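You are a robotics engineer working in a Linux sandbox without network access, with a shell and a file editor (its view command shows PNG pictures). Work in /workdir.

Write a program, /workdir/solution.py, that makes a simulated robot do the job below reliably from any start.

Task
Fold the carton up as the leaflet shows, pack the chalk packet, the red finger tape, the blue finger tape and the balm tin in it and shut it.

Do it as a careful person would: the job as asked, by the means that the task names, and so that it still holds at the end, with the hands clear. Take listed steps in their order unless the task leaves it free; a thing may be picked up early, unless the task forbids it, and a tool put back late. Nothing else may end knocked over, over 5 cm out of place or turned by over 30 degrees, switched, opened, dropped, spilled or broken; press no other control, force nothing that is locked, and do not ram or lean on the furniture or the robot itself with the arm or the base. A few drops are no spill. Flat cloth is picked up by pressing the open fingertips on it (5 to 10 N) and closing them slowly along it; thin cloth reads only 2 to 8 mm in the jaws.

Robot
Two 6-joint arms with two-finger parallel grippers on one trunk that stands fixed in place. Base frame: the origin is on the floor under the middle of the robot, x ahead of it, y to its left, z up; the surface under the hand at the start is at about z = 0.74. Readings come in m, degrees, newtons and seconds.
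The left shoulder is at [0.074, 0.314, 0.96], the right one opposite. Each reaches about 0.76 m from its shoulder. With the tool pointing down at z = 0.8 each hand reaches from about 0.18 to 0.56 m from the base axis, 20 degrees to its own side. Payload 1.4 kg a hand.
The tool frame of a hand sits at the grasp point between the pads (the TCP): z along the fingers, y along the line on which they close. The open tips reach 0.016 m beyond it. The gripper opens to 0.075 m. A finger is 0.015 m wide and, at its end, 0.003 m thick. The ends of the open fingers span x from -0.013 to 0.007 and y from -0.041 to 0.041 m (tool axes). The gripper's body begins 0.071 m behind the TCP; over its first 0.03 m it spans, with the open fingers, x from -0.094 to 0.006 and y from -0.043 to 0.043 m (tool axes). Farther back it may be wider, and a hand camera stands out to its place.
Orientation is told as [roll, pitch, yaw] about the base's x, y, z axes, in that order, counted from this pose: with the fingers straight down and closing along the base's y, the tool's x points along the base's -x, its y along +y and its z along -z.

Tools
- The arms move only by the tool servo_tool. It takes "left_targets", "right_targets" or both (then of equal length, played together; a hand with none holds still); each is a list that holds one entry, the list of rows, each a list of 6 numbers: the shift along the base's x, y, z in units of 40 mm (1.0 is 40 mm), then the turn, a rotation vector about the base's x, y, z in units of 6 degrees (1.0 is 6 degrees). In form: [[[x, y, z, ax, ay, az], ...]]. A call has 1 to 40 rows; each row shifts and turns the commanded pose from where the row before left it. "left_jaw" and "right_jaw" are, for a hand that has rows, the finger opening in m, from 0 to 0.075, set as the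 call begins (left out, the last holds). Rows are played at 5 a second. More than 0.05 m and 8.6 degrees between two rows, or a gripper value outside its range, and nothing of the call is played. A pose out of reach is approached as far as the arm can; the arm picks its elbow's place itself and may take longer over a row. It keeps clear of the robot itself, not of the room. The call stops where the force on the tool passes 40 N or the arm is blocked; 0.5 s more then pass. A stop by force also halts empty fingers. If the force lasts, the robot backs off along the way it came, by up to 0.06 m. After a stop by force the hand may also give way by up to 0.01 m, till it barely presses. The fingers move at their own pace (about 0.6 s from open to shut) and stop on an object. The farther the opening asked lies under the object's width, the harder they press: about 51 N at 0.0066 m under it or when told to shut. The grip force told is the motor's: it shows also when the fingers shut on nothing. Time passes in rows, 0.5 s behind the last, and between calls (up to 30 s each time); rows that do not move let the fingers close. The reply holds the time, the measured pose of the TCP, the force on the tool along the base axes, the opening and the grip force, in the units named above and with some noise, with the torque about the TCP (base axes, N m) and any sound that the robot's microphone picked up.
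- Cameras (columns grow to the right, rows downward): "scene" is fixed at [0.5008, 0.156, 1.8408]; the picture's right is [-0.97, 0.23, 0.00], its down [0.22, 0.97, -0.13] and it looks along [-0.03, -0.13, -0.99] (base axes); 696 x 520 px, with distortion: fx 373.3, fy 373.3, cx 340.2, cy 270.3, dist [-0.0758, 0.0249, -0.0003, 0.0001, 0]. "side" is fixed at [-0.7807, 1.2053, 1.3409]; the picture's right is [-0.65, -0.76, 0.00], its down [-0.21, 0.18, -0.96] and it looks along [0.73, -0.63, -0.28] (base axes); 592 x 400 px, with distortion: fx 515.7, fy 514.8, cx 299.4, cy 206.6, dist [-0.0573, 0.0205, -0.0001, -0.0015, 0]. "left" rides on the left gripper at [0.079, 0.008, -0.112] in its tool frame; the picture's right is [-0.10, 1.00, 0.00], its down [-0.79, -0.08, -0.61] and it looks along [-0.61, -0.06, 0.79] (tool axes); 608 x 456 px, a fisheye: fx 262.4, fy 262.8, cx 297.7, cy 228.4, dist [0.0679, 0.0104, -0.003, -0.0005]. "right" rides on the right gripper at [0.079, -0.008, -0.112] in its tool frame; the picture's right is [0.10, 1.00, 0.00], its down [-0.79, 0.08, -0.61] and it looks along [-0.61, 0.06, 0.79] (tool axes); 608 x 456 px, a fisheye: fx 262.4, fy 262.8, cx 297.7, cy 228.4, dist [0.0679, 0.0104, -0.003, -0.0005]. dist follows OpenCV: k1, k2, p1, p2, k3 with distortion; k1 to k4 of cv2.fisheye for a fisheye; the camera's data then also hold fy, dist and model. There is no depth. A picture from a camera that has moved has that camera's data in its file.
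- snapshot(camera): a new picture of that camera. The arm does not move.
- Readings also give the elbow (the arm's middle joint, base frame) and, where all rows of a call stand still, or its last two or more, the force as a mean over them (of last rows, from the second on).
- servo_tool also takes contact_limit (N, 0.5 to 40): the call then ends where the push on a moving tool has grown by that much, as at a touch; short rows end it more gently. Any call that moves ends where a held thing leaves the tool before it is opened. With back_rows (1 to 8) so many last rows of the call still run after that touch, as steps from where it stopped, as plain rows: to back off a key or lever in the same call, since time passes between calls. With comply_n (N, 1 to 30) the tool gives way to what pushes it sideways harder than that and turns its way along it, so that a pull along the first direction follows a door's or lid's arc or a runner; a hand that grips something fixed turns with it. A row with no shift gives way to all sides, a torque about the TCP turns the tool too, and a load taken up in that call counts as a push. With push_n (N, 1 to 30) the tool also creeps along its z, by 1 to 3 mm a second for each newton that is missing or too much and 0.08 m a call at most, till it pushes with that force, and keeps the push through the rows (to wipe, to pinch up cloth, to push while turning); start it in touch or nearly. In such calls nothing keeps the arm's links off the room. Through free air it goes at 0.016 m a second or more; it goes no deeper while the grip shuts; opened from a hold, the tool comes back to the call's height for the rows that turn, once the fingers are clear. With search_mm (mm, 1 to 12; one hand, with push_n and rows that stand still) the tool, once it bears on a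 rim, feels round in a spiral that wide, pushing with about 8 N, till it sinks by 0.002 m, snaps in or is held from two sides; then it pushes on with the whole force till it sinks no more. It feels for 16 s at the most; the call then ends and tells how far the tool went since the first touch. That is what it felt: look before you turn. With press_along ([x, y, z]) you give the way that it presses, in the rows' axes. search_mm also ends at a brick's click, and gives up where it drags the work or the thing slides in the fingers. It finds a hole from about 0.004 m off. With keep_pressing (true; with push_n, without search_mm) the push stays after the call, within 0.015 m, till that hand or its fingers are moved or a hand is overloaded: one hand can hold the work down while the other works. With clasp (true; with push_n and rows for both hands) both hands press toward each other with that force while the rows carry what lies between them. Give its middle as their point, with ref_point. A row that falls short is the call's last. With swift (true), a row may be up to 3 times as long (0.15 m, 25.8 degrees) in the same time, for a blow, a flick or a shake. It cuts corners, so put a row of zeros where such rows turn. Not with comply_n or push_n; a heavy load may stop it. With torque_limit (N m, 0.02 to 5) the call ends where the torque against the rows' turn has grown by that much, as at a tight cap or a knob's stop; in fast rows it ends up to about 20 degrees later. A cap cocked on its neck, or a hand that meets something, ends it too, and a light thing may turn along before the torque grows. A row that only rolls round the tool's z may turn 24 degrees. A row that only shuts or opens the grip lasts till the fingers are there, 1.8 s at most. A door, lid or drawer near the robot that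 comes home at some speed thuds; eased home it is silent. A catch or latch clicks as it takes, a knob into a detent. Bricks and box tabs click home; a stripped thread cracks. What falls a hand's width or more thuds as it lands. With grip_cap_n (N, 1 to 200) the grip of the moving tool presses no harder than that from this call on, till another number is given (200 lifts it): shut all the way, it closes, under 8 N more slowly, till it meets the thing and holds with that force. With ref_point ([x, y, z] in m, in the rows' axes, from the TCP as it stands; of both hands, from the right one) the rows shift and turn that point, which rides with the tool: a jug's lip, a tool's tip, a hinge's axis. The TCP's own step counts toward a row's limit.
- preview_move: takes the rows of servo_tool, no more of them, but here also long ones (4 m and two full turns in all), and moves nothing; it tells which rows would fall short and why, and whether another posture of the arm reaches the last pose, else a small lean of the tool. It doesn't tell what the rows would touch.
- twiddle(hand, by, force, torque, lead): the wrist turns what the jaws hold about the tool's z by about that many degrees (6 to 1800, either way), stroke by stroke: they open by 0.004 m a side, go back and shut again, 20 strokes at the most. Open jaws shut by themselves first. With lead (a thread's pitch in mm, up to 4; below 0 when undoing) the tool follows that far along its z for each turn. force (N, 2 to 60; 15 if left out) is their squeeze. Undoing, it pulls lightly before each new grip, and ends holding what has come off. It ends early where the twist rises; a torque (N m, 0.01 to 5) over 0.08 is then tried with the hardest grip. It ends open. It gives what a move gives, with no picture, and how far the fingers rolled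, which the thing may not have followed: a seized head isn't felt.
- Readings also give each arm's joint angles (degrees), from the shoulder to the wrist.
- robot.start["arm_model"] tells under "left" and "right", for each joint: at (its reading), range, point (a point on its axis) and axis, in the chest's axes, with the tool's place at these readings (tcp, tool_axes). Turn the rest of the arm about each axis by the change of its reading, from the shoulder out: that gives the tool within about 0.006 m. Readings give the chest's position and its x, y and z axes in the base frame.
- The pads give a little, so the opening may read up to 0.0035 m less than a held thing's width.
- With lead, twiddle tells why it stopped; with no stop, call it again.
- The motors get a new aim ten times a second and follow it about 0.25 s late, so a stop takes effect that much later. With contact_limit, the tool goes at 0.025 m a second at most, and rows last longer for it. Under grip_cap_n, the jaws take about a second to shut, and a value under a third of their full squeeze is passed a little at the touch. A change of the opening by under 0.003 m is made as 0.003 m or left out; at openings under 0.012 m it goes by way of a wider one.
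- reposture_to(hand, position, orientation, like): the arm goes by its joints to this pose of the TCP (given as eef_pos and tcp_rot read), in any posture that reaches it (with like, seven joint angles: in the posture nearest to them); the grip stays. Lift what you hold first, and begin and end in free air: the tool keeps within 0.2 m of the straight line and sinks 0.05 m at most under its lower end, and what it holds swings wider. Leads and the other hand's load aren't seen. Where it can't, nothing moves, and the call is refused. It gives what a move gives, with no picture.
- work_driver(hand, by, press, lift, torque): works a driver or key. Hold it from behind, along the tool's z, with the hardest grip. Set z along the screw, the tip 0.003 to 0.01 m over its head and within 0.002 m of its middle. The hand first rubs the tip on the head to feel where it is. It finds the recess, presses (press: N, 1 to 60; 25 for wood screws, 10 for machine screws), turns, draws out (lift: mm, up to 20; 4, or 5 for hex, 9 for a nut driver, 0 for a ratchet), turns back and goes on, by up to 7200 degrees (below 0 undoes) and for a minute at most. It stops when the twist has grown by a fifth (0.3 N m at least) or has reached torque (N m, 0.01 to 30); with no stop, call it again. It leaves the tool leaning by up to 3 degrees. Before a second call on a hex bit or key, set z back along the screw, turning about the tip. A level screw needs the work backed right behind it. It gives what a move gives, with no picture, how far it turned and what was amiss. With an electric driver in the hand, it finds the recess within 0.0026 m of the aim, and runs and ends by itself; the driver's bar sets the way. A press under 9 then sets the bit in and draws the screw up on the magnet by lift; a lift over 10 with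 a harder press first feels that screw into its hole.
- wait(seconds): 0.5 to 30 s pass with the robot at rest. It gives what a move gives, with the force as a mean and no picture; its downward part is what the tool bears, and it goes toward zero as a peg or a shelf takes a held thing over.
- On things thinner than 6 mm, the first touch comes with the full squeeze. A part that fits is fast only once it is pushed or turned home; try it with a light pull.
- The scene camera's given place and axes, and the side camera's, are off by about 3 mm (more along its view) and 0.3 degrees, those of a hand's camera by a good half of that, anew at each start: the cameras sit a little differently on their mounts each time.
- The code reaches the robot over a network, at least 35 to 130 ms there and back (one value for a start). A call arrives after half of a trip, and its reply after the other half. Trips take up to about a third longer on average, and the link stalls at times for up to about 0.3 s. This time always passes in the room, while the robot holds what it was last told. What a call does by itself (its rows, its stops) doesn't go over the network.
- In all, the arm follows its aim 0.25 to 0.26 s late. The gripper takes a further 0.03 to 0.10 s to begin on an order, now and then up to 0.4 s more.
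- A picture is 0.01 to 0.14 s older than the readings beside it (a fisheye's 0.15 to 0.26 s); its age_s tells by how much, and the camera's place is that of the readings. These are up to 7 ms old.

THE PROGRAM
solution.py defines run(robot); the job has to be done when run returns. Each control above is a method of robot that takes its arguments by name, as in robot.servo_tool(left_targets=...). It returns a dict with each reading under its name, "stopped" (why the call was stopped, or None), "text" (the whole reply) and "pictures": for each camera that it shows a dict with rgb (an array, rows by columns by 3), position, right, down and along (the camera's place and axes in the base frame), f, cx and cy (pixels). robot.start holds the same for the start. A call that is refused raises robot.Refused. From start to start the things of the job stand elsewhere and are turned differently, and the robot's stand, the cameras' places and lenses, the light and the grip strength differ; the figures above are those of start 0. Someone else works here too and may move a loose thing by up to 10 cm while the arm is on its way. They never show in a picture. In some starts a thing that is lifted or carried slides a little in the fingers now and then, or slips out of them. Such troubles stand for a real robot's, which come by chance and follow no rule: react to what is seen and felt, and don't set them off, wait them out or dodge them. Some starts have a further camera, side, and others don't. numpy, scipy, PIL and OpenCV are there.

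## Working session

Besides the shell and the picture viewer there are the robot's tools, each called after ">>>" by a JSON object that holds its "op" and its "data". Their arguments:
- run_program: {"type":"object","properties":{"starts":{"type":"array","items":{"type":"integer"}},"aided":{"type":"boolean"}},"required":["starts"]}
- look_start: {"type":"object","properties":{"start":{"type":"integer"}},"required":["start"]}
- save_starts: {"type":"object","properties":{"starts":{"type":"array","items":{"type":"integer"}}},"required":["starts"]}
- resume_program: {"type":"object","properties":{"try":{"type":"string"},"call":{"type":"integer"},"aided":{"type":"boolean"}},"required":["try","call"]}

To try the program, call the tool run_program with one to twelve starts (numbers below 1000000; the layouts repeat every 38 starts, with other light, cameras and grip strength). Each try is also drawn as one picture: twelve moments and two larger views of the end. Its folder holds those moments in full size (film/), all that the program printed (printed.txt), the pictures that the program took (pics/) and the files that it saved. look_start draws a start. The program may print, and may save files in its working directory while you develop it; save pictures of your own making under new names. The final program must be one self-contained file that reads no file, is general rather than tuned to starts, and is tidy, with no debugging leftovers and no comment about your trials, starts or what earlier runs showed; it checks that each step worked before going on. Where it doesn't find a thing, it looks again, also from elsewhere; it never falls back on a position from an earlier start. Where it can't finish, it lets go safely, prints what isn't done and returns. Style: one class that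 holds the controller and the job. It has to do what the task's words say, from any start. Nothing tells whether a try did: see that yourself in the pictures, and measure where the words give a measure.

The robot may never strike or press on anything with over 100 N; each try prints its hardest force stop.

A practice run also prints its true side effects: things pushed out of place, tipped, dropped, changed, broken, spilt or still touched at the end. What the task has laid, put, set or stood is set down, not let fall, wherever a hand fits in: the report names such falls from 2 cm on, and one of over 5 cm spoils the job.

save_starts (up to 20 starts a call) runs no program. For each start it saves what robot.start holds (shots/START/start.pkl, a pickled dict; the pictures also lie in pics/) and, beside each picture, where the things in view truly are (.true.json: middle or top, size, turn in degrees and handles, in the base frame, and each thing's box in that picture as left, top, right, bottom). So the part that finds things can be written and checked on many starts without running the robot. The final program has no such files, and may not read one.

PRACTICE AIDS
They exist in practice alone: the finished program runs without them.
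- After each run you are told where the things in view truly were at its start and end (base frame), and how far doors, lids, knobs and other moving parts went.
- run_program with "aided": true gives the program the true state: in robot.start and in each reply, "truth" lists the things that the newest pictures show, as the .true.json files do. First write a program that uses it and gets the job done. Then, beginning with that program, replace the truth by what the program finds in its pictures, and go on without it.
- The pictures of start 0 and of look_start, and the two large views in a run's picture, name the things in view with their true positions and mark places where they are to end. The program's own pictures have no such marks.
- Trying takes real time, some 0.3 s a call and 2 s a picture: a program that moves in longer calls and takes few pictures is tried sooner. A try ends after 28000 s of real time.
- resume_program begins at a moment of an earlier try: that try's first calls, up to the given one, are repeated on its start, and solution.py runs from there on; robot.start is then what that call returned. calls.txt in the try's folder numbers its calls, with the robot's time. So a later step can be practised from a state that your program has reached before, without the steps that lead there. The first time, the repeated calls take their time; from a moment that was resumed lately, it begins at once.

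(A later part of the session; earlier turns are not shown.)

>>> {"op": "run_program", "data": {"starts": [180,183,184,185,187,188,179,189,209,213,195,216]}}

```text
start 180: the program ran to its end; ended at 1958 s after 1745 calls; force stops 0; side effects: none; picture: runs/147_start180/film.png
truly, at the start (base frame, m): carton middle [0.472, 0.078, 0.741], turned 162.0 degrees; chalk packet middle [0.639, 0.378, 0.752], turned 170.0 degrees; carton inside top [0.472, 0.076, 0.743], turned 162.0 degrees; finger tape middle [0.365, 0.303, 0.75], turned 66.0 degrees; finger tape middle [0.55, -0.259, 0.75], turned 2.0 degrees; balm tin middle [0.498, -0.332, 0.75], turned 17.0 degrees; carton right lid wing middle [0.302, -0.089, 0.741], turned to 0.0 degrees (shut 90.0, open 0.0); carton lid middle [0.409, -0.12, 0.741], turned to 0.0 degrees (shut 90.0, open 0.0); carton right back ear middle [0.325, 0.014, 0.741], turned to 0.0 degrees (shut 90.0, open 0.0); carton lid flap middle [0.379, -0.212, 0.741], turned to 0.0 degrees (shut 90.0, open 0.0); carton right front ear middle [0.39, 0.217, 0.741], turned to -0.0 degrees (shut 90.0, open 0.0); carton back wall middle [0.44, -0.024, 0.741], turned to -0.0 degrees (shut 90.0, open 0.0); carton right side middle [0.357, 0.115, 0.741], turned to 0.0 degrees (shut 90.0, open 0.0); carton left lid wing middle [0.513, -0.157, 0.741], turned to 0.0 degrees (shut 90.0, open 0.0); carton front wall middle [0.505, 0.179, 0.741], turned to -0.0 degrees (shut 90.0, open 0.0); carton wall top middle [0.514, 0.205, 0.741], turned to -0.0 degrees (shut 90.0, open 0.0)
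truly, at the end (base frame, m): carton middle [0.407, 0.088, 0.741], turned 180.0 degrees; chalk packet middle [0.365, 0.061, 0.755], turned -180.0 degrees; carton inside top [0.407, 0.086, 0.743], turned 180.0 degrees; finger tape middle [0.452, 0.058, 0.753], turned -23.0 degrees; finger tape middle [0.365, 0.122, 0.753], turned 90.0 degrees; balm tin middle [0.448, 0.119, 0.753], turned 109.0 degrees; carton right front ear middle [0.34, 0.167, 0.766], turned to 89.6 degrees (shut 90.0, open 0.0); carton wall top middle [0.407, 0.166, 0.79], turned to 90.8 degrees (shut 90.0, open 0.0); carton front wall middle [0.407, 0.17, 0.766], turned to 89.4 degrees (shut 90.0, open 0.0); carton inner wall middle [0.407, 0.163, 0.766], turned to 88.3 degrees (shut 90.0, open 0.0); carton lid flap middle [0.407, 0.158, 0.765], turned to 85.3 degrees (shut 90.0, open 0.0); carton right side middle [0.311, 0.089, 0.766], turned to 90.4 degrees (shut 90.0, open 0.0); carton right lid wing middle [0.315, 0.084, 0.769], turned to 90.4 degrees (shut 90.0, open 0.0); carton left front ear middle [0.475, 0.166, 0.766], turned to 89.6 degrees (shut 90.0, open 0.0); carton lid middle [0.407, 0.081, 0.788], turned to 94.4 degrees (shut 90.0, open 0.0); carton left lid wing middle [0.498, 0.083, 0.769], turned to 94.1 degrees (shut 90.0, open 0.0)
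truly, parts that move: carton right lid wing turns from 90 (shut) to 0 (open) degrees: 0 at the start, 0 to 172 on the way, 90.4 at the end; carton lid turns from 90 (shut) to 0 (open) degrees: 0 at the start, -1.4 to 94.9 on the way, 94.4 at the end; carton right back ear turns from 90 (shut) to 0 (open) degrees: 0 at the start, -69.5 to 163.8 on the way, 89.5 at the end; carton lid flap turns from 90 (shut) to 0 (open) degrees: 0 at the start, 0 to 111.5 on the way, 85.3 at the end; carton right front ear turns from 90 (shut) to 0 (open) degrees: -0 at the start, -69.5 to 166.1 on the way, 89.6 at the end; carton back wall turns from 90 (shut) to 0 (open) degrees: -0 at the start, -0.1 to 90.5 on the way, 87.5 at the end; carton right side turns from 90 (shut) to 0 (open) degrees: 0 at the start, 0 to 158 on the way, 90.4 at the end; carton left lid wing turns from 90 (shut) to 0 (open) degrees: 0 at the start, 0 to 172 on the way, 94.1 at the end

start 183: the program ran to its end; ended at 1601 s after 1558 calls; force stops 0; side effects: none; picture: runs/147_start183/film.png
truly, at the start (base frame, m): carton middle [0.459, 0.066, 0.741], turned 147.0 degrees; chalk packet middle [0.554, 0.34, 0.752], turned 89.0 degrees; carton inside top [0.458, 0.065, 0.743], turned 147.0 degrees; finger tape middle [0.389, 0.342, 0.75], turned -88.0 degrees; finger tape middle [0.725, -0.406, 0.75], turned -153.0 degrees; balm tin middle [0.482, -0.338, 0.75], turned -30.0 degrees; carton right lid wing middle [0.251, -0.05, 0.741], turned to 0.0 degrees (shut 90.0, open 0.0); carton lid middle [0.346, -0.107, 0.741], turned to -0.0 degrees (shut 90.0, open 0.0); carton lid flap middle [0.293, -0.188, 0.741], turned to 0.0 degrees (shut 90.0, open 0.0); carton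 right back ear middle [0.3, 0.044, 0.741], turned to 0.0 degrees (shut 90.0, open 0.0); carton back wall middle [0.401, -0.023, 0.741], turned to -0.0 degrees (shut 90.0, open 0.0); carton left lid wing middle [0.437, -0.17, 0.741], turned to 0.0 degrees (shut 90.0, open 0.0); carton right side middle [0.357, 0.132, 0.741], turned to 0.0 degrees (shut 90.0, open 0.0); carton left back ear middle [0.503, -0.088, 0.741], turned to 0.0 degrees (shut 90.0, open 0.0); carton left side middle [0.56, 0.0, 0.741], turned to 0.0 degrees (shut 90.0, open 0.0); carton right front ear middle [0.416, 0.222, 0.741], turned to -0.0 degrees (shut 90.0, open 0.0)
truly, at the end (base frame, m): carton middle [0.419, 0.078, 0.741], turned 178.0 degrees; chalk packet middle [0.38, 0.053, 0.755], turned 178.0 degrees; carton inside top [0.418, 0.077, 0.743], turned 178.0 degrees; finger tape middle [0.463, 0.048, 0.753], turned 173.0 degrees; finger tape middle [0.375, 0.124, 0.753], turned -54.0 degrees; balm tin middle [0.457, 0.111, 0.753], turned 36.0 degrees; carton right front ear middle [0.354, 0.159, 0.766], turned to 89.6 degrees (shut 90.0, open 0.0); carton wall top middle [0.421, 0.157, 0.79], turned to 91.9 degrees (shut 90.0, open 0.0); carton front wall middle [0.422, 0.16, 0.766], turned to 89.4 degrees (shut 90.0, open 0.0); carton inner wall middle [0.421, 0.153, 0.766], turned to 87.3 degrees (shut 90.0, open 0.0); carton lid flap middle [0.421, 0.148, 0.764], turned to 84.8 degrees (shut 90.0, open 0.0); carton right side middle [0.322, 0.082, 0.766], turned to 90.4 degrees (shut 90.0, open 0.0); carton right lid wing middle [0.327, 0.077, 0.768], turned to 91.0 degrees (shut 90.0, open 0.0); carton left front ear middle [0.488, 0.154, 0.766], turned to 89.6 degrees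 (shut 90.0, open 0.0); carton lid middle [0.418, 0.071, 0.787], turned to 94.9 degrees (shut 90.0, open 0.0); carton right back ear middle [0.347, 0.003, 0.766], turned to 89.5 degrees (shut 90.0, open 0.0)
truly, parts that move: carton right lid wing turns from 90 (shut) to 0 (open) degrees: 0 at the start, 0 to 172 on the way, 91 at the end; carton lid turns from 90 (shut) to 0 (open) degrees: -0 at the start, -8.4 to 94.9 on the way, 94.9 at the end; carton lid flap turns from 90 (shut) to 0 (open) degrees: 0 at the start, 0 to 110.7 on the way, 84.8 at the end; carton right back ear turns from 90 (shut) to 0 (open) degrees: 0 at the start, -71 to 163.7 on the way, 89.5 at the end; carton back wall turns from 90 (shut) to 0 (open) degrees: -0 at the start, -0.1 to 90.5 on the way, 87.6 at the end; carton left lid wing turns from 90 (shut) to 0 (open) degrees: 0 at the start, 0 to 172 on the way, 91.6 at the end; carton right side turns from 90 (shut) to 0 (open) degrees: 0 at the start, 0 to 158.5 on the way, 90.4 at the end; carton left back ear turns from 90 (shut) to 0 (open) degrees: 0 at the start, -34.6 to 167.2 on the way, 89.5 at the end

start 184: the program ran to its end; ended at 1700 s after 1536 calls; force stops 0; side effects: none; picture: runs/147_start184/film.png
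truly, at the start (base frame, m): carton middle [0.441, 0.08, 0.741], turned -168.0 degrees; chalk packet middle [0.646, 0.322, 0.752], turned -85.0 degrees; carton inside top [0.441, 0.079, 0.743], turned -168.0 degrees; finger tape middle [0.436, 0.466, 0.75], turned 85.0 degrees; finger tape middle [0.49, -0.347, 0.75], turned -108.0 degrees; balm tin middle [0.713, -0.293, 0.75], turned 115.0 degrees; carton right front ear middle [0.3, 0.16, 0.741], turned to -0.0 degrees (shut 90.0, open 0.0); carton right side middle [0.322, 0.055, 0.741], turned to 0.0 degrees (shut 90.0, open 0.0); carton wall top middle [0.413, 0.212, 0.741], turned to -0.0 degrees (shut 90.0, open 0.0); carton inner wall middle [0.407, 0.238, 0.741], turned to -0.0 degrees (shut 90.0, open 0.0); carton front wall middle [0.418, 0.184, 0.741], turned to -0.0 degrees (shut 90.0, open 0.0); carton right back ear middle [0.345, -0.048, 0.741], turned to 0.0 degrees (shut 90.0, open 0.0); carton left front ear middle [0.536, 0.211, 0.741], turned to -0.0 degrees (shut 90.0, open 0.0); carton back wall middle [0.463, -0.024, 0.741], turned to -0.0 degrees (shut 90.0, open 0.0); carton left side middle [0.559, 0.106, 0.741], turned to 0.0 degrees (shut 90.0, open 0.0); carton right lid wing middle [0.377, -0.149, 0.741], turned to 0.0 degrees (shut 90.0, open 0.0)
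truly, at the end (base frame, m): carton middle [0.417, 0.07, 0.741], turned -180.0 degrees; chalk packet middle [0.377, 0.042, 0.755], turned -1.0 degrees; carton inside top [0.417, 0.068, 0.743], turned -180.0 degrees; finger tape middle [0.459, 0.046, 0.753], turned -29.0 degrees; finger tape middle [0.375, 0.112, 0.753], turned -17.0 degrees; balm tin middle [0.454, 0.112, 0.753], turned -155.0 degrees; carton right front ear middle [0.35, 0.148, 0.766], turned to 89.6 degrees (shut 90.0, open 0.0); carton wall top middle [0.417, 0.149, 0.791], turned to 89.6 degrees (shut 90.0, open 0.0); carton front wall middle [0.417, 0.152, 0.766], turned to 89.4 degrees (shut 90.0, open 0.0); carton inner wall middle [0.417, 0.145, 0.766], turned to 89.6 degrees (shut 90.0, open 0.0); carton lid flap middle [0.417, 0.14, 0.764], turned to 84.8 degrees (shut 90.0, open 0.0); carton left front ear middle [0.485, 0.148, 0.766], turned to 89.6 degrees (shut 90.0, open 0.0); carton right side middle [0.321, 0.07, 0.766], turned to 90.1 degrees (shut 90.0, open 0.0); carton right lid wing middle [0.325, 0.065, 0.768], turned to 90.5 degrees (shut 90.0, open 0.0); carton lid middle [0.417, 0.063, 0.787], turned to 94.9 degrees (shut 90.0, open 0.0); carton right back ear middle [0.348, -0.008, 0.766], turned to 89.4 degrees (shut 90.0, open 0.0)
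truly, parts that move: carton right front ear turns from 90 (shut) to 0 (open) degrees: -0 at the start, -70.9 to 166.6 on the way, 89.6 at the end; carton right side turns from 90 (shut) to 0 (open) degrees: 0 at the start, 0 to 158.4 on the way, 90.1 at the end; carton wall top turns from 90 (shut) to 0 (open) degrees: -0 at the start, -0 to 97.8 on the way, 89.6 at the end; carton inner wall turns from 90 (shut) to 0 (open) degrees: -0 at the start, -0 to 110.7 on the way, 89.6 at the end; carton front wall turns from 90 (shut) to 0 (open) degrees: -0 at the start, -0.1 to 90.8 on the way, 89.4 at the end; carton right back ear turns from 90 (shut) to 0 (open) degrees: 0 at the start, -70.8 to 164.8 on the way, 89.4 at the end; carton left front ear turns from 90 (shut) to 0 (open) degrees: -0 at the start, -36.2 to 166.1 on the way, 89.6 at the end; carton back wall turns from 90 (shut) to 0 (open) degrees: -0 at the start, -0.1 to 90.5 on the way, 87.6 at the end

start 185: the program ran to its end; ended at 1616 s after 1520 calls; force stops 0; side effects: none; picture: runs/147_start185/film.png
truly, at the start (base frame, m): carton middle [0.498, 0.019, 0.741], turned 154.0 degrees; chalk packet middle [0.618, 0.361, 0.752], turned 96.0 degrees; carton inside top [0.498, 0.017, 0.743], turned 154.0 degrees; finger tape middle [0.451, 0.414, 0.75], turned -67.0 degrees; finger tape middle [0.379, -0.396, 0.75], turned -91.0 degrees; balm tin middle [0.56, -0.369, 0.75], turned -41.0 degrees; carton right lid wing middle [0.308, -0.123, 0.741], turned to 0.0 degrees (shut 90.0, open 0.0); carton right back ear middle [0.344, -0.025, 0.741], turned to 0.0 degrees (shut 90.0, open 0.0); carton right side middle [0.389, 0.071, 0.741], turned to 0.0 degrees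 (shut 90.0, open 0.0); carton right front ear middle [0.436, 0.168, 0.741], turned to -0.0 degrees (shut 90.0, open 0.0); carton lid middle [0.409, -0.168, 0.741], turned to 0.0 degrees (shut 90.0, open 0.0); carton back wall middle [0.453, -0.077, 0.741], turned to -0.0 degrees (shut 90.0, open 0.0); carton lid flap middle [0.367, -0.255, 0.741], turned to 0.0 degrees (shut 90.0, open 0.0); carton front wall middle [0.544, 0.115, 0.741], turned to -0.0 degrees (shut 90.0, open 0.0); carton wall top middle [0.556, 0.14, 0.741], turned to -0.0 degrees (shut 90.0, open 0.0); carton inner wall middle [0.568, 0.164, 0.741], turned to -0.0 degrees (shut 90.0, open 0.0)
truly, at the end (base frame, m): carton middle [0.413, 0.093, 0.741], turned 178.0 degrees; chalk packet middle [0.373, 0.065, 0.755], turned 179.0 degrees; carton inside top [0.413, 0.091, 0.743], turned 178.0 degrees; finger tape middle [0.458, 0.061, 0.753], turned -173.0 degrees; finger tape middle [0.373, 0.13, 0.753], turned 14.0 degrees; balm tin middle [0.456, 0.119, 0.753], turned 54.0 degrees; carton right front ear middle [0.348, 0.174, 0.766], turned to 89.6 degrees (shut 90.0, open 0.0); carton wall top middle [0.416, 0.172, 0.791], turned to 90.2 degrees (shut 90.0, open 0.0); carton front wall middle [0.416, 0.175, 0.766], turned to 89.4 degrees (shut 90.0, open 0.0); carton inner wall middle [0.415, 0.168, 0.766], turned to 89.0 degrees (shut 90.0, open 0.0); carton lid flap middle [0.415, 0.163, 0.765], turned to 85.3 degrees (shut 90.0, open 0.0); carton right side middle [0.316, 0.096, 0.766], turned to 89.7 degrees (shut 90.0, open 0.0); carton right lid wing middle [0.321, 0.091, 0.769], turned to 90.0 degrees (shut 90.0, open 0.0); carton left front ear middle [0.483, 0.169, 0.766], turned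 to 89.6 degrees (shut 90.0, open 0.0); carton lid middle [0.413, 0.086, 0.788], turned to 94.4 degrees (shut 90.0, open 0.0); carton right back ear middle [0.342, 0.017, 0.766], turned to 89.4 degrees (shut 90.0, open 0.0)
truly, parts that move: carton right lid wing turns from 90 (shut) to 0 (open) degrees: 0 at the start, 0 to 172 on the way, 90 at the end; carton right back ear turns from 90 (shut) to 0 (open) degrees: 0 at the start, -71.4 to 162.2 on the way, 89.4 at the end; carton right side turns from 90 (shut) to 0 (open) degrees: 0 at the start, 0 to 158.6 on the way, 89.7 at the end; carton right front ear turns from 90 (shut) to 0 (open) degrees: -0 at the start, -71.4 to 166.4 on the way, 89.6 at the end; carton lid turns from 90 (shut) to 0 (open) degrees: 0 at the start, -1.5 to 94.9 on the way, 94.4 at the end; carton back wall turns from 90 (shut) to 0 (open) degrees: -0 at the start, -0.1 to 90.5 on the way, 87.5 at the end; carton lid flap turns from 90 (shut) to 0 (open) degrees: 0 at the start, 0 to 111.8 on the way, 85.3 at the end; carton front wall turns from 90 (shut) to 0 (open) degrees: -0 at the start, -0.1 to 91.6 on the way, 89.4 at the end

start 187: the program ran to its end; ended at 1759 s after 1590 calls; force stops 0; side effects: none; picture: runs/147_start187/film.png
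truly, at the start (base frame, m): carton middle [0.439, 0.135, 0.741], turned -180.0 degrees; chalk packet middle [0.459, 0.399, 0.752], turned 58.0 degrees; carton inside top [0.439, 0.133, 0.743], turned -180.0 degrees; finger tape middle [0.362, 0.501, 0.75], turned 177.0 degrees; finger tape middle [0.577, -0.361, 0.75], turned -14.0 degrees; balm tin middle [0.629, -0.209, 0.75], turned 49.0 degrees; carton right front ear middle [0.317, 0.241, 0.741], turned to -0.0 degrees (shut 90.0, open 0.0); carton right side middle [0.318, 0.134, 0.741], turned to 0.0 degrees (shut 90.0, open 0.0); carton front wall middle [0.438, 0.241, 0.741], turned to -0.0 degrees (shut 90.0, open 0.0); carton wall top middle [0.438, 0.269, 0.741], turned to -0.0 degrees (shut 90.0, open 0.0); carton inner wall middle [0.438, 0.296, 0.741], turned to 0.0 degrees (shut 90.0, open 0.0); carton right back ear middle [0.319, 0.028, 0.741], turned to 0.0 degrees (shut 90.0, open 0.0); carton left front ear middle [0.56, 0.243, 0.741], turned to -0.0 degrees (shut 90.0, open 0.0); carton back wall middle [0.44, 0.028, 0.741], turned to -0.0 degrees (shut 90.0, open 0.0); carton left side middle [0.56, 0.135, 0.741], turned to 0.0 degrees (shut 90.0, open 0.0); carton lid flap middle [0.442, -0.169, 0.741], turned to 0.0 degrees (shut 90.0, open 0.0)
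truly, at the end (base frame, m): carton middle [0.408, 0.024, 0.741], turned -180.0 degrees; chalk packet middle [0.459, 0.399, 0.752], turned 58.0 degrees; carton inside top [0.408, 0.023, 0.743], turned -180.0 degrees; finger tape middle [0.362, 0.501, 0.75], turned 177.0 degrees; finger tape middle [0.577, -0.361, 0.75], turned -14.0 degrees; balm tin middle [0.466, -0.342, 0.75], turned 33.0 degrees; carton lid flap middle [0.411, -0.279, 0.742], turned to 0.0 degrees (shut 90.0, open 0.0); carton right lid wing middle [0.299, -0.187, 0.742], turned to 0.1 degrees (shut 90.0, open 0.0); carton lid middle [0.41, -0.183, 0.741], turned to -0.0 degrees (shut 90.0, open 0.0); carton wall top middle [0.407, 0.137, 0.783], turned to 33.6 degrees (shut 90.0, open 0.0); carton inner wall middle [0.408, 0.114, 0.794], turned to 76.0 degrees (shut 90.0, open 0.0); carton right front ear middle [0.341, 0.103, 0.765], turned to 88.5 degrees (shut 90.0, open 0.0); carton front wall middle [0.408, 0.121, 0.761], turned to 51.2 degrees (shut 90.0, open 0.0); carton left lid wing middle [0.521, -0.185, 0.742], turned to 0.0 degrees (shut 90.0, open 0.0); carton right back ear middle [0.341, -0.055, 0.765], turned to 88.2 degrees (shut 90.0, open 0.0); carton back wall middle [0.409, -0.082, 0.742], turned to 0.0 degrees (shut 90.0, open 0.0)
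truly, parts that move: carton right front ear turns from 90 (shut) to 0 (open) degrees: -0 at the start, -70.6 to 166.3 on the way, 88.5 at the end; carton right side turns from 90 (shut) to 0 (open) degrees: 0 at the start, 0 to 158.3 on the way, 91.8 at the end; carton front wall turns from 90 (shut) to 0 (open) degrees: -0 at the start, -0.1 to 91.3 on the way, 51.2 at the end; carton wall top turns from 90 (shut) to 0 (open) degrees: -0 at the start, -0 to 60 on the way, 33.6 at the end; carton inner wall turns from 90 (shut) to 0 (open) degrees: 0 at the start, -0.2 to 129.5 on the way, 76 at the end; carton right back ear turns from 90 (shut) to 0 (open) degrees: 0 at the start, -70.5 to 163.2 on the way, 88.2 at the end; carton left front ear turns from 90 (shut) to 0 (open) degrees: -0 at the start, -37.5 to 165.7 on the way, 88.3 at the end; carton back wall turns from 90 (shut) to 0 (open) degrees: -0 at the start, -0 to 2.6 on the way, 0 at the end
Gave up: the inner wall's tabs do not click in. Not done: folding the front wall up and rolling it in; creasing the lid's wings and flap; folding the back wall up; packing; shutting the lid

start 188: the program ran to its end; ended at 1867 s after 1653 calls; force stops 0; side effects: none; picture: runs/147_start188/film.png
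truly, at the start (base frame, m): carton middle [0.464, 0.007, 0.741], turned 43.0 degrees; chalk packet middle [0.576, 0.49, 0.752], turned 35.0 degrees; carton inside top [0.463, 0.008, 0.743], turned 43.0 degrees; finger tape middle [0.54, 0.32, 0.75], turned -134.0 degrees; finger tape middle [0.408, -0.228, 0.75], turned -29.0 degrees; balm tin middle [0.522, -0.442, 0.75], turned -62.0 degrees; carton left side middle [0.375, -0.076, 0.741], turned to 0.0 degrees (shut 90.0, open 0.0); carton left back ear middle [0.304, 0.002, 0.741], turned to 0.0 degrees (shut 90.0, open 0.0); carton left front ear middle [0.448, -0.154, 0.741], turned to -0.0 degrees (shut 90.0, open 0.0); carton back wall middle [0.392, 0.085, 0.741], turned to -0.0 degrees (shut 90.0, open 0.0); carton left lid wing middle [0.24, 0.086, 0.741], turned to 0.0 degrees (shut 90.0, open 0.0); carton front wall middle [0.537, -0.071, 0.741], turned to -0.0 degrees (shut 90.0, open 0.0); carton wall top middle [0.555, -0.092, 0.741], turned to -0.0 degrees (shut 90.0, open 0.0); carton lid middle [0.324, 0.159, 0.741], turned to -0.0 degrees (shut 90.0, open 0.0); carton inner wall middle [0.574, -0.112, 0.741], turned to -0.0 degrees (shut 90.0, open 0.0); carton right side middle [0.553, 0.089, 0.741], turned to -0.0 degrees (shut 90.0, open 0.0)
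truly, at the end (base frame, m): carton middle [0.413, -0.069, 0.741], turned 3.0 degrees; chalk packet middle [0.37, -0.099, 0.755], turned 1.0 degrees; carton inside top [0.413, -0.067, 0.743], turned 3.0 degrees; finger tape middle [0.46, -0.093, 0.753], turned 138.0 degrees; finger tape middle [0.372, -0.035, 0.753], turned 51.0 degrees; balm tin middle [0.45, -0.036, 0.753], turned 43.0 degrees; carton left front ear middle [0.35, -0.15, 0.766], turned to 89.6 degrees (shut 90.0, open 0.0); carton wall top middle [0.417, -0.147, 0.791], turned to 89.2 degrees (shut 90.0, open 0.0); carton front wall middle [0.417, -0.15, 0.766], turned to 89.4 degrees (shut 90.0, open 0.0); carton inner wall middle [0.417, -0.143, 0.767], turned to 89.9 degrees (shut 90.0, open 0.0); carton lid flap middle [0.417, -0.139, 0.767], turned to 86.1 degrees (shut 90.0, open 0.0); carton left side middle [0.317, -0.073, 0.766], turned to 90.7 degrees (shut 90.0, open 0.0); carton left lid wing middle [0.322, -0.069, 0.77], turned to 90.9 degrees (shut 90.0, open 0.0); carton right front ear middle [0.485, -0.144, 0.766], turned to 89.6 degrees (shut 90.0, open 0.0); carton lid middle [0.413, -0.062, 0.789], turned to 93.6 degrees (shut 90.0, open 0.0); carton left back ear middle [0.341, 0.006, 0.766], turned to 89.5 degrees (shut 90.0, open 0.0)
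truly, parts that move: carton left side turns from 90 (shut) to 0 (open) degrees: 0 at the start, 0 to 159.2 on the way, 90.7 at the end; carton left back ear turns from 90 (shut) to 0 (open) degrees: 0 at the start, -73.2 to 163.9 on the way, 89.5 at the end; carton left front ear turns from 90 (shut) to 0 (open) degrees: -0 at the start, -73.3 to 164.9 on the way, 89.6 at the end; carton back wall turns from 90 (shut) to 0 (open) degrees: -0 at the start, -0.1 to 90.5 on the way, 87.6 at the end; carton left lid wing turns from 90 (shut) to 0 (open) degrees: 0 at the start, 0 to 172 on the way, 90.9 at the end; carton front wall turns from 90 (shut) to 0 (open) degrees: -0 at the start, -0.1 to 91.4 on the way, 89.4 at the end; carton wall top turns from 90 (shut) to 0 (open) degrees: -0 at the start, -0 to 97.9 on the way, 89.2 at the end; carton lid turns from 90 (shut) to 0 (open) degrees: -0 at the start, -1.6 to 94.6 on the way, 93.6 at the end
Trying again: the carton does not look as expected

start 179: the program ran to its end; ended at 1573 s after 1534 calls; force stops 0; side effects: none; picture: runs/147_start179/film.png
truly, at the start (base frame, m): carton middle [0.346, 0.053, 0.741], turned 156.0 degrees; chalk packet middle [0.518, 0.311, 0.752], turned 40.0 degrees; carton inside top [0.345, 0.052, 0.743], turned 156.0 degrees; finger tape middle [0.381, 0.372, 0.75], turned 81.0 degrees; finger tape middle [0.633, -0.27, 0.75], turned -166.0 degrees; balm tin middle [0.413, -0.428, 0.75], turned 42.0 degrees; carton right front ear middle [0.278, 0.2, 0.741], turned to -0.0 degrees (shut 90.0, open 0.0); carton right side middle [0.235, 0.102, 0.741], turned to 0.0 degrees (shut 90.0, open 0.0); carton front wall middle [0.389, 0.151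, 0.741], turned to -0.0 degrees (shut 90.0, open 0.0); carton wall top middle [0.4, 0.176, 0.741], turned to -0.0 degrees (shut 90.0, open 0.0); carton inner wall middle [0.411, 0.201, 0.741], turned to -0.0 degrees (shut 90.0, open 0.0); carton right back ear middle [0.192, 0.005, 0.741], turned to 0.0 degrees (shut 90.0, open 0.0); carton back wall middle [0.303, -0.044, 0.741], turned to -0.0 degrees (shut 90.0, open 0.0); carton lid flap middle [0.223, -0.225, 0.741], turned to 0.0 degrees (shut 90.0, open 0.0); carton left front ear middle [0.5, 0.103, 0.741], turned to -0.0 degrees (shut 90.0, open 0.0); carton left side middle [0.456, 0.004, 0.741], turned to 0.0 degrees (shut 90.0, open 0.0)
truly, at the end (base frame, m): carton middle [0.421, 0.08, 0.741], turned 180.0 degrees; chalk packet middle [0.378, 0.053, 0.755], turned 0.0 degrees; carton inside top [0.421, 0.078, 0.743], turned 180.0 degrees; finger tape middle [0.465, 0.048, 0.753], turned -20.0 degrees; finger tape middle [0.384, 0.117, 0.753], turned -80.0 degrees; balm tin middle [0.466, 0.116, 0.753], turned 149.0 degrees; carton right front ear middle [0.354, 0.158, 0.766], turned to 89.6 degrees (shut 90.0, open 0.0); carton wall top middle [0.421, 0.158, 0.79], turned to 93.5 degrees (shut 90.0, open 0.0); carton front wall middle [0.421, 0.161, 0.766], turned to 89.4 degrees (shut 90.0, open 0.0); carton inner wall middle [0.421, 0.154, 0.766], turned to 85.7 degrees (shut 90.0, open 0.0); carton lid flap middle [0.421, 0.15, 0.766], turned to 85.5 degrees (shut 90.0, open 0.0); carton right side middle [0.325, 0.08, 0.766], turned to 90.7 degrees (shut 90.0, open 0.0); carton right lid wing middle [0.329, 0.075, 0.769], turned to 90.6 degrees (shut 90.0, open 0.0); carton left front ear middle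 [0.488, 0.158, 0.766], turned to 89.6 degrees (shut 90.0, open 0.0); carton lid middle [0.421, 0.072, 0.788], turned to 94.2 degrees (shut 90.0, open 0.0); carton left lid wing middle [0.511, 0.075, 0.769], turned to 96.4 degrees (shut 90.0, open 0.0)
truly, parts that move: carton right front ear turns from 90 (shut) to 0 (open) degrees: -0 at the start, -70.4 to 165.4 on the way, 89.6 at the end; carton right side turns from 90 (shut) to 0 (open) degrees: 0 at the start, 0 to 158.3 on the way, 90.7 at the end; carton front wall turns from 90 (shut) to 0 (open) degrees: -0 at the start, -0.1 to 91.3 on the way, 89.4 at the end; carton wall top turns from 90 (shut) to 0 (open) degrees: -0 at the start, -0 to 97.9 on the way, 93.5 at the end; carton inner wall turns from 90 (shut) to 0 (open) degrees: -0 at the start, -0.2 to 109.9 on the way, 85.7 at the end; carton right back ear turns from 90 (shut) to 0 (open) degrees: 0 at the start, -70.3 to 164.4 on the way, 89.5 at the end; carton back wall turns from 90 (shut) to 0 (open) degrees: -0 at the start, -0.1 to 90.5 on the way, 87.5 at the end; carton lid flap turns from 90 (shut) to 0 (open) degrees: 0 at the start, 0 to 114.2 on the way, 85.5 at the end

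start 189: the program ran to its end; ended at 1916 s after 1813 calls; force stops 1, the hardest at 40 N; side effects: none; picture: runs/147_start189/film.png
truly, at the start (base frame, m): carton middle [0.514, 0.051, 0.741], turned 148.0 degrees; chalk packet middle [0.718, 0.278, 0.752], turned -12.0 degrees; carton inside top [0.513, 0.05, 0.743], turned 148.0 degrees; finger tape middle [0.608, 0.305, 0.75], turned 66.0 degrees; finger tape middle [0.657, -0.414, 0.75], turned 23.0 degrees; balm tin middle [0.423, -0.341, 0.75], turned 50.0 degrees; carton lid flap middle [0.355, -0.207, 0.741], turned to 0.0 degrees (shut 90.0, open 0.0); carton lid middle [0.405, -0.125, 0.741], turned to -0.0 degrees (shut 90.0, open 0.0); carton right lid wing middle [0.309, -0.07, 0.741], turned to 0.0 degrees (shut 90.0, open 0.0); carton left lid wing middle [0.498, -0.186, 0.741], turned to 0.0 degrees (shut 90.0, open 0.0); carton back wall middle [0.458, -0.039, 0.741], turned to -0.0 degrees (shut 90.0, open 0.0); carton right back ear middle [0.356, 0.025, 0.741], turned to 0.0 degrees (shut 90.0, open 0.0); carton left back ear middle [0.561, -0.102, 0.741], turned to 0.0 degrees (shut 90.0, open 0.0); carton right side middle [0.411, 0.115, 0.741], turned to 0.0 degrees (shut 90.0, open 0.0); carton left side middle [0.617, -0.013, 0.741], turned to 0.0 degrees (shut 90.0, open 0.0); carton right front ear middle [0.468, 0.206, 0.741], turned to -0.0 degrees (shut 90.0, open 0.0)
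truly, at the end (base frame, m): carton middle [0.418, 0.062, 0.741], turned -180.0 degrees; chalk packet middle [0.376, 0.031, 0.755], turned 1.0 degrees; carton inside top [0.418, 0.061, 0.743], turned -180.0 degrees; finger tape middle [0.463, 0.031, 0.753], turned -114.0 degrees; finger tape middle [0.384, 0.102, 0.753], turned 124.0 degrees; balm tin middle [0.46, 0.095, 0.753], turned 146.0 degrees; carton right front ear middle [0.35, 0.14, 0.766], turned to 89.6 degrees (shut 90.0, open 0.0); carton wall top middle [0.418, 0.141, 0.79], turned to 92.1 degrees (shut 90.0, open 0.0); carton front wall middle [0.418, 0.144, 0.766], turned to 89.4 degrees (shut 90.0, open 0.0); carton inner wall middle [0.418, 0.137, 0.766], turned to 87.1 degrees (shut 90.0, open 0.0); carton lid flap middle [0.418, 0.132, 0.764], turned to 85.0 degrees (shut 90.0, open 0.0); carton right side middle [0.322, 0.062, 0.766], turned to 90.0 degrees (shut 90.0, open 0.0); carton right lid wing middle [0.326, 0.057, 0.768], turned to 89.9 degrees (shut 90.0, open 0.0); carton left front ear middle [0.485, 0.141, 0.766], turned to 89.6 degrees (shut 90.0, open 0.0); carton lid middle [0.418, 0.055, 0.787], turned to 94.8 degrees (shut 90.0, open 0.0); carton right back ear middle [0.35, -0.017, 0.766], turned to 89.5 degrees (shut 90.0, open 0.0)
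truly, parts that move: carton lid flap turns from 90 (shut) to 0 (open) degrees: 0 at the start, 0 to 110.5 on the way, 85 at the end; carton lid turns from 90 (shut) to 0 (open) degrees: -0 at the start, -1.4 to 94.8 on the way, 94.8 at the end; carton right lid wing turns from 90 (shut) to 0 (open) degrees: 0 at the start, 0 to 172 on the way, 89.9 at the end; carton left lid wing turns from 90 (shut) to 0 (open) degrees: 0 at the start, 0 to 172 on the way, 87.9 at the end; carton back wall turns from 90 (shut) to 0 (open) degrees: -0 at the start, -0.2 to 90.5 on the way, 87.7 at the end; carton right back ear turns from 90 (shut) to 0 (open) degrees: 0 at the start, -72.6 to 163.5 on the way, 89.5 at the end; carton left back ear turns from 90 (shut) to 0 (open) degrees: 0 at the start, -27.1 to 165.5 on the way, 89.4 at the end; carton right side turns from 90 (shut) to 0 (open) degrees: 0 at the start, 0 to 159 on the way, 90 at the end
Trying again: the carton does not look as expected
Trying again: stopped in row 2 (left hand): the force on the tool passed its limit at 40 N (the readings are from after the stop); the commanded pose is now the measured one
Trying again: the left hand cannot reach [0.519 0.112 0.743]

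start 209: the program ran to its end; ended at 1929 s after 1801 calls; force stops 0; side effects: none; picture: runs/147_start209/film.png
truly, at the start (base frame, m): carton middle [0.522, 0.134, 0.741], turned 148.0 degrees; chalk packet middle [0.736, 0.405, 0.752], turned -78.0 degrees; carton inside top [0.521, 0.133, 0.743], turned 148.0 degrees; finger tape middle [0.445, 0.372, 0.75], turned -85.0 degrees; finger tape middle [0.502, -0.229, 0.75], turned -83.0 degrees; balm tin middle [0.742, -0.264, 0.75], turned 109.0 degrees; carton right lid wing middle [0.316, 0.016, 0.741], turned to 0.0 degrees (shut 90.0, open 0.0); carton lid flap middle [0.36, -0.123, 0.741], turned to 0.0 degrees (shut 90.0, open 0.0); carton lid middle [0.411, -0.041, 0.741], turned to -0.0 degrees (shut 90.0, open 0.0); carton right back ear middle [0.363, 0.109, 0.741], turned to 0.0 degrees (shut 90.0, open 0.0); carton back wall middle [0.465, 0.044, 0.741], turned to -0.0 degrees (shut 90.0, open 0.0); carton left lid wing middle [0.504, -0.103, 0.741], turned to 0.0 degrees (shut 90.0, open 0.0); carton right side middle [0.42, 0.199, 0.741], turned to 0.0 degrees (shut 90.0, open 0.0); carton left back ear middle [0.568, -0.02, 0.741], turned to 0.0 degrees (shut 90.0, open 0.0); carton right front ear middle [0.477, 0.29, 0.741], turned to -0.0 degrees (shut 90.0, open 0.0); carton left side middle [0.625, 0.069, 0.741], turned to 0.0 degrees (shut 90.0, open 0.0)
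truly, at the end (base frame, m): carton middle [0.423, 0.054, 0.741], turned 180.0 degrees; chalk packet middle [0.378, 0.023, 0.755], turned 0.0 degrees; carton inside top [0.423, 0.052, 0.743], turned 180.0 degrees; finger tape middle [0.464, 0.026, 0.753], turned 174.0 degrees; finger tape middle [0.381, 0.095, 0.753], turned -3.0 degrees; balm tin middle [0.461, 0.096, 0.753], turned -164.0 degrees; carton right front ear middle [0.357, 0.133, 0.766], turned to 89.6 degrees (shut 90.0, open 0.0); carton wall top middle [0.423, 0.132, 0.791], turned to 89.0 degrees (shut 90.0, open 0.0); carton front wall middle [0.423, 0.136, 0.766], turned to 89.4 degrees (shut 90.0, open 0.0); carton inner wall middle [0.423, 0.129, 0.767], turned to 90.2 degrees (shut 90.0, open 0.0); carton lid flap middle [0.423, 0.124, 0.764], turned to 84.8 degrees (shut 90.0, open 0.0); carton left front ear middle [0.491, 0.132, 0.766], turned to 89.6 degrees (shut 90.0, open 0.0); carton right side middle [0.327, 0.054, 0.766], turned to 90.7 degrees (shut 90.0, open 0.0); carton right lid wing middle [0.331, 0.05, 0.768], turned to 89.9 degrees (shut 90.0, open 0.0); carton lid middle [0.423, 0.047, 0.787], turned to 94.9 degrees (shut 90.0, open 0.0); carton right back ear middle [0.354, -0.024, 0.766], turned to 89.5 degrees (shut 90.0, open 0.0)
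truly, parts that move: carton right lid wing turns from 90 (shut) to 0 (open) degrees: 0 at the start, 0 to 172 on the way, 89.9 at the end; carton lid flap turns from 90 (shut) to 0 (open) degrees: 0 at the start, 0 to 117 on the way, 84.8 at the end; carton lid turns from 90 (shut) to 0 (open) degrees: -0 at the start, -7.6 to 94.9 on the way, 94.9 at the end; carton right back ear turns from 90 (shut) to 0 (open) degrees: 0 at the start, -70.9 to 164.8 on the way, 89.5 at the end; carton back wall turns from 90 (shut) to 0 (open) degrees: -0 at the start, -0.1 to 90.5 on the way, 87 at the end; carton left lid wing turns from 90 (shut) to 0 (open) degrees: 0 at the start, 0 to 172 on the way, 93.5 at the end; carton right side turns from 90 (shut) to 0 (open) degrees: 0 at the start, 0 to 158.4 on the way, 90.7 at the end; carton left back ear turns from 90 (shut) to 0 (open) degrees: 0 at the start, -27.9 to 166.1 on the way, 89.4 at the end

start 213: the program ran to its end; ended at 1648 s after 1612 calls; force stops 1, the hardest at 40 N; side effects: none; picture: runs/147_start213/film.png
truly, at the start (base frame, m): carton middle [0.348, 0.058, 0.741], turned -174.0 degrees; chalk packet middle [0.317, 0.348, 0.752], turned -179.0 degrees; carton inside top [0.348, 0.057, 0.743], turned -174.0 degrees; finger tape middle [0.357, 0.425, 0.75], turned -7.0 degrees; finger tape middle [0.62, -0.343, 0.75], turned 4.0 degrees; balm tin middle [0.534, -0.228, 0.75], turned 34.0 degrees; carton wall top middle [0.335, 0.192, 0.741], turned to -0.0 degrees (shut 90.0, open 0.0); carton inner wall middle [0.332, 0.219, 0.741], turned to -0.0 degrees (shut 90.0, open 0.0); carton front wall middle [0.338, 0.164, 0.741], turned to -0.0 degrees (shut 90.0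, open 0.0); carton left front ear middle [0.458, 0.177, 0.741], turned to -0.0 degrees (shut 90.0, open 0.0); carton right front ear middle [0.217, 0.153, 0.741], turned to -0.0 degrees (shut 90.0, open 0.0); carton lid middle [0.369, -0.148, 0.741], turned to 0.0 degrees (shut 90.0, open 0.0); carton right lid wing middle [0.259, -0.162, 0.741], turned to 0.0 degrees (shut 90.0, open 0.0); carton back wall middle [0.359, -0.047, 0.741], turned to -0.0 degrees (shut 90.0, open 0.0); carton right back ear middle [0.238, -0.059, 0.741], turned to 0.0 degrees (shut 90.0, open 0.0); carton left side middle [0.469, 0.07, 0.741], turned to 0.0 degrees (shut 90.0, open 0.0)
truly, at the end (base frame, m): carton middle [0.385, 0.08, 0.741], turned 179.0 degrees; chalk packet middle [0.344, 0.055, 0.755], turned 179.0 degrees; carton inside top [0.385, 0.079, 0.743], turned 179.0 degrees; finger tape middle [0.428, 0.049, 0.753], turned -120.0 degrees; balm tin middle [0.422, 0.121, 0.753], turned 61.0 degrees; carton right front ear middle [0.32, 0.16, 0.766], turned to 89.6 degrees (shut 90.0, open 0.0); carton wall top middle [0.387, 0.159, 0.791], turned to 88.9 degrees (shut 90.0, open 0.0); carton front wall middle [0.387, 0.162, 0.766], turned to 89.4 degrees (shut 90.0, open 0.0); carton inner wall middle [0.387, 0.155, 0.767], turned to 90.3 degrees (shut 90.0, open 0.0); carton lid flap middle [0.387, 0.151, 0.764], turned to 84.8 degrees (shut 90.0, open 0.0); carton left front ear middle [0.454, 0.158, 0.766], turned to 89.6 degrees (shut 90.0, open 0.0); carton right side middle [0.289, 0.082, 0.766], turned to 90.0 degrees (shut 90.0, open 0.0); carton right lid wing middle [0.293, 0.077, 0.768], turned to 90.2 degrees (shut 90.0, open 0.0); carton lid middle [0.385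, 0.073, 0.787], turned to 94.9 degrees (shut 90.0, open 0.0); carton left lid wing middle [0.476, 0.074, 0.768], turned to 93.0 degrees (shut 90.0, open 0.0); carton left side middle [0.482, 0.079, 0.766], turned to 89.7 degrees (shut 90.0, open 0.0)
truly, parts that move: carton wall top turns from 90 (shut) to 0 (open) degrees: -0 at the start, -0 to 97.6 on the way, 88.9 at the end; carton inner wall turns from 90 (shut) to 0 (open) degrees: -0 at the start, -0.2 to 110.5 on the way, 90.3 at the end; carton front wall turns from 90 (shut) to 0 (open) degrees: -0 at the start, -0.2 to 90.9 on the way, 89.4 at the end; carton left front ear turns from 90 (shut) to 0 (open) degrees: -0 at the start, -28.1 to 170.7 on the way, 89.6 at the end; carton right front ear turns from 90 (shut) to 0 (open) degrees: -0 at the start, -69.8 to 165.8 on the way, 89.6 at the end; carton lid turns from 90 (shut) to 0 (open) degrees: 0 at the start, -3 to 94.9 on the way, 94.9 at the end; carton right lid wing turns from 90 (shut) to 0 (open) degrees: 0 at the start, 0 to 172 on the way, 90.2 at the end; carton back wall turns from 90 (shut) to 0 (open) degrees: -0 at the start, -0.1 to 90.5 on the way, 87.6 at the end
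Trying again: a finger has come down on the balm tin
Trying again: stopped in row 25 (left hand): the force on the tool passed its limit at 40 N (the readings are from after the stop); the commanded pose is now the measured one

start 195: the program ran to its end; ended at 1705 s after 1611 calls; force stops 0; side effects: none; picture: runs/147_start195/film.png
truly, at the start (base frame, m): carton middle [0.452, 0.094, 0.741], turned 153.0 degrees; chalk packet middle [0.544, 0.345, 0.752], turned 175.0 degrees; carton inside top [0.451, 0.093, 0.743], turned 153.0 degrees; finger tape middle [0.403, 0.393, 0.75], turned 125.0 degrees; finger tape middle [0.755, -0.293, 0.75], turned -107.0 degrees; balm tin middle [0.596, -0.269, 0.75], turned 83.0 degrees; carton right front ear middle [0.391, 0.245, 0.741], turned to -0.0 degrees (shut 90.0, open 0.0); carton right side middle [0.343, 0.149, 0.741], turned to 0.0 degrees (shut 90.0, open 0.0); carton front wall middle [0.499, 0.189, 0.741], turned to -0.0 degrees (shut 90.0, open 0.0); carton wall top middle [0.511, 0.214, 0.741], turned to -0.0 degrees (shut 90.0, open 0.0); carton inner wall middle [0.524, 0.239, 0.741], turned to -0.0 degrees (shut 90.0, open 0.0); carton right back ear middle [0.296, 0.054, 0.741], turned to 0.0 degrees (shut 90.0, open 0.0); carton back wall middle [0.404, -0.001, 0.741], turned to -0.0 degrees (shut 90.0, open 0.0); carton left front ear middle [0.608, 0.136, 0.741], turned to -0.0 degrees (shut 90.0, open 0.0); carton left side middle [0.56, 0.04, 0.741], turned to 0.0 degrees (shut 90.0, open 0.0); carton lid flap middle [0.316, -0.177, 0.741], turned to 0.0 degrees (shut 90.0, open 0.0)
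truly, at the end (base frame, m): carton middle [0.423, 0.076, 0.741], turned -180.0 degrees; chalk packet middle [0.386, 0.046, 0.755], turned 180.0 degrees; carton inside top [0.423, 0.075, 0.743], turned -180.0 degrees; finger tape middle [0.469, 0.046, 0.753], turned 20.0 degrees; finger tape middle [0.386, 0.108, 0.753], turned -16.0 degrees; balm tin middle [0.468, 0.112, 0.753], turned 145.0 degrees; carton right front ear middle [0.356, 0.155, 0.766], turned to 89.6 degrees (shut 90.0, open 0.0); carton wall top middle [0.423, 0.155, 0.79], turned to 93.8 degrees (shut 90.0, open 0.0); carton front wall middle [0.423, 0.158, 0.766], turned to 89.4 degrees (shut 90.0, open 0.0); carton inner wall middle [0.423, 0.151, 0.766], turned to 85.3 degrees (shut 90.0, open 0.0); carton lid flap middle [0.423, 0.147, 0.764], turned to 84.8 degrees (shut 90.0, open 0.0); carton right side middle [0.327, 0.076, 0.766], turned to 89.8 degrees (shut 90.0, open 0.0); carton right lid wing middle [0.331, 0.072, 0.768], turned to 90.8 degrees (shut 90.0, open 0.0); carton left front ear middle [0.49, 0.155, 0.766], turned to 89.6 degrees (shut 90.0, open 0.0); carton lid middle [0.423, 0.069, 0.787], turned to 94.9 degrees (shut 90.0, open 0.0); carton right back ear middle [0.354, -0.002, 0.766], turned to 89.4 degrees (shut 90.0, open 0.0)
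truly, parts that move: carton right front ear turns from 90 (shut) to 0 (open) degrees: -0 at the start, -69.2 to 165.2 on the way, 89.6 at the end; carton right side turns from 90 (shut) to 0 (open) degrees: 0 at the start, 0 to 157.9 on the way, 89.8 at the end; carton front wall turns from 90 (shut) to 0 (open) degrees: -0 at the start, -0.1 to 91.5 on the way, 89.4 at the end; carton wall top turns from 90 (shut) to 0 (open) degrees: -0 at the start, -0 to 97.6 on the way, 93.8 at the end; carton inner wall turns from 90 (shut) to 0 (open) degrees: -0 at the start, -0.1 to 108.5 on the way, 85.3 at the end; carton right back ear turns from 90 (shut) to 0 (open) degrees: 0 at the start, -69.1 to 163.6 on the way, 89.4 at the end; carton back wall turns from 90 (shut) to 0 (open) degrees: -0 at the start, -0.1 to 90.5 on the way, 87.6 at the end; carton left front ear turns from 90 (shut) to 0 (open) degrees: -0 at the start, -27.9 to 165.6 on the way, 89.6 at the end

start 216: the program ran to its end; ended at 1686 s after 1607 calls; force stops 0; side effects: none; picture: runs/147_start216/film.png
truly, at the start (base frame, m): carton middle [0.419, 0.134, 0.741], turned 143.0 degrees; chalk packet middle [0.633, 0.394, 0.752], turned 77.0 degrees; carton inside top [0.418, 0.133, 0.743], turned 143.0 degrees; finger tape middle [0.504, 0.462, 0.75], turned -114.0 degrees; finger tape middle [0.564, -0.311, 0.75], turned -119.0 degrees; balm tin middle [0.593, -0.087, 0.75], turned -99.0 degrees; carton right side middle [0.323, 0.207, 0.741], turned to 0.0 degrees (shut 90.0, open 0.0); carton right front ear middle [0.388, 0.293, 0.741], turned to -0.0 degrees (shut 90.0, open 0.0); carton right back ear middle [0.259, 0.123, 0.741], turned to 0.0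 degrees (shut 90.0, open 0.0); carton front wall middle [0.483, 0.219, 0.741], turned to -0.0 degrees (shut 90.0, open 0.0); carton back wall middle [0.355, 0.049, 0.741], turned to -0.0 degrees (shut 90.0, open 0.0); carton wall top middle [0.5, 0.241, 0.741], turned to -0.0 degrees (shut 90.0, open 0.0); carton inner wall middle [0.517, 0.263, 0.741], turned to -0.0 degrees (shut 90.0, open 0.0); carton right lid wing middle [0.204, 0.033, 0.741], turned to 0.0 degrees (shut 90.0, open 0.0); carton left side middle [0.516, 0.061, 0.741], turned to 0.0 degrees (shut 90.0, open 0.0); carton lid middle [0.294, -0.031, 0.741], turned to -0.0 degrees (shut 90.0, open 0.0)
truly, at the end (base frame, m): carton middle [0.422, 0.078, 0.741], turned -180.0 degrees; chalk packet middle [0.379, 0.05, 0.755], turned 0.0 degrees; carton inside top [0.422, 0.076, 0.743], turned -180.0 degrees; finger tape middle [0.467, 0.05, 0.753], turned 136.0 degrees; finger tape middle [0.381, 0.122, 0.753], turned -85.0 degrees; balm tin middle [0.464, 0.116, 0.753], turned -32.0 degrees; carton right front ear middle [0.355, 0.156, 0.766], turned to 89.6 degrees (shut 90.0, open 0.0); carton wall top middle [0.422, 0.156, 0.79], turned to 93.4 degrees (shut 90.0, open 0.0); carton front wall middle [0.422, 0.16, 0.766], turned to 89.4 degrees (shut 90.0, open 0.0); carton inner wall middle [0.422, 0.153, 0.766], turned to 85.8 degrees (shut 90.0, open 0.0); carton lid flap middle [0.422, 0.148, 0.766], turned to 85.5 degrees (shut 90.0, open 0.0); carton right side middle [0.326, 0.078, 0.766], turned to 90.1 degrees (shut 90.0, open 0.0); carton right lid wing middle [0.33, 0.073, 0.769], turned to 90.2 degrees (shut 90.0, open 0.0); carton left front ear middle [0.49, 0.156, 0.766], turned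 to 89.6 degrees (shut 90.0, open 0.0); carton lid middle [0.422, 0.071, 0.788], turned to 94.2 degrees (shut 90.0, open 0.0); carton right back ear middle [0.354, -0.001, 0.766], turned to 89.4 degrees (shut 90.0, open 0.0)
truly, parts that move: carton right side turns from 90 (shut) to 0 (open) degrees: 0 at the start, 0 to 155.8 on the way, 90.1 at the end; carton right front ear turns from 90 (shut) to 0 (open) degrees: -0 at the start, -61.9 to 165.6 on the way, 89.6 at the end; carton right back ear turns from 90 (shut) to 0 (open) degrees: 0 at the start, -61.8 to 165.4 on the way, 89.4 at the end; carton front wall turns from 90 (shut) to 0 (open) degrees: -0 at the start, -0.1 to 90.8 on the way, 89.4 at the end; carton back wall turns from 90 (shut) to 0 (open) degrees: -0 at the start, -0.1 to 90.5 on the way, 87.5 at the end; carton wall top turns from 90 (shut) to 0 (open) degrees: -0 at the start, -0 to 98 on the way, 93.4 at the end; carton inner wall turns from 90 (shut) to 0 (open) degrees: -0 at the start, -0.2 to 109.8 on the way, 85.8 at the end; carton right lid wing turns from 90 (shut) to 0 (open) degrees: 0 at the start, 0 to 172 on the way, 90.2 at the end
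```

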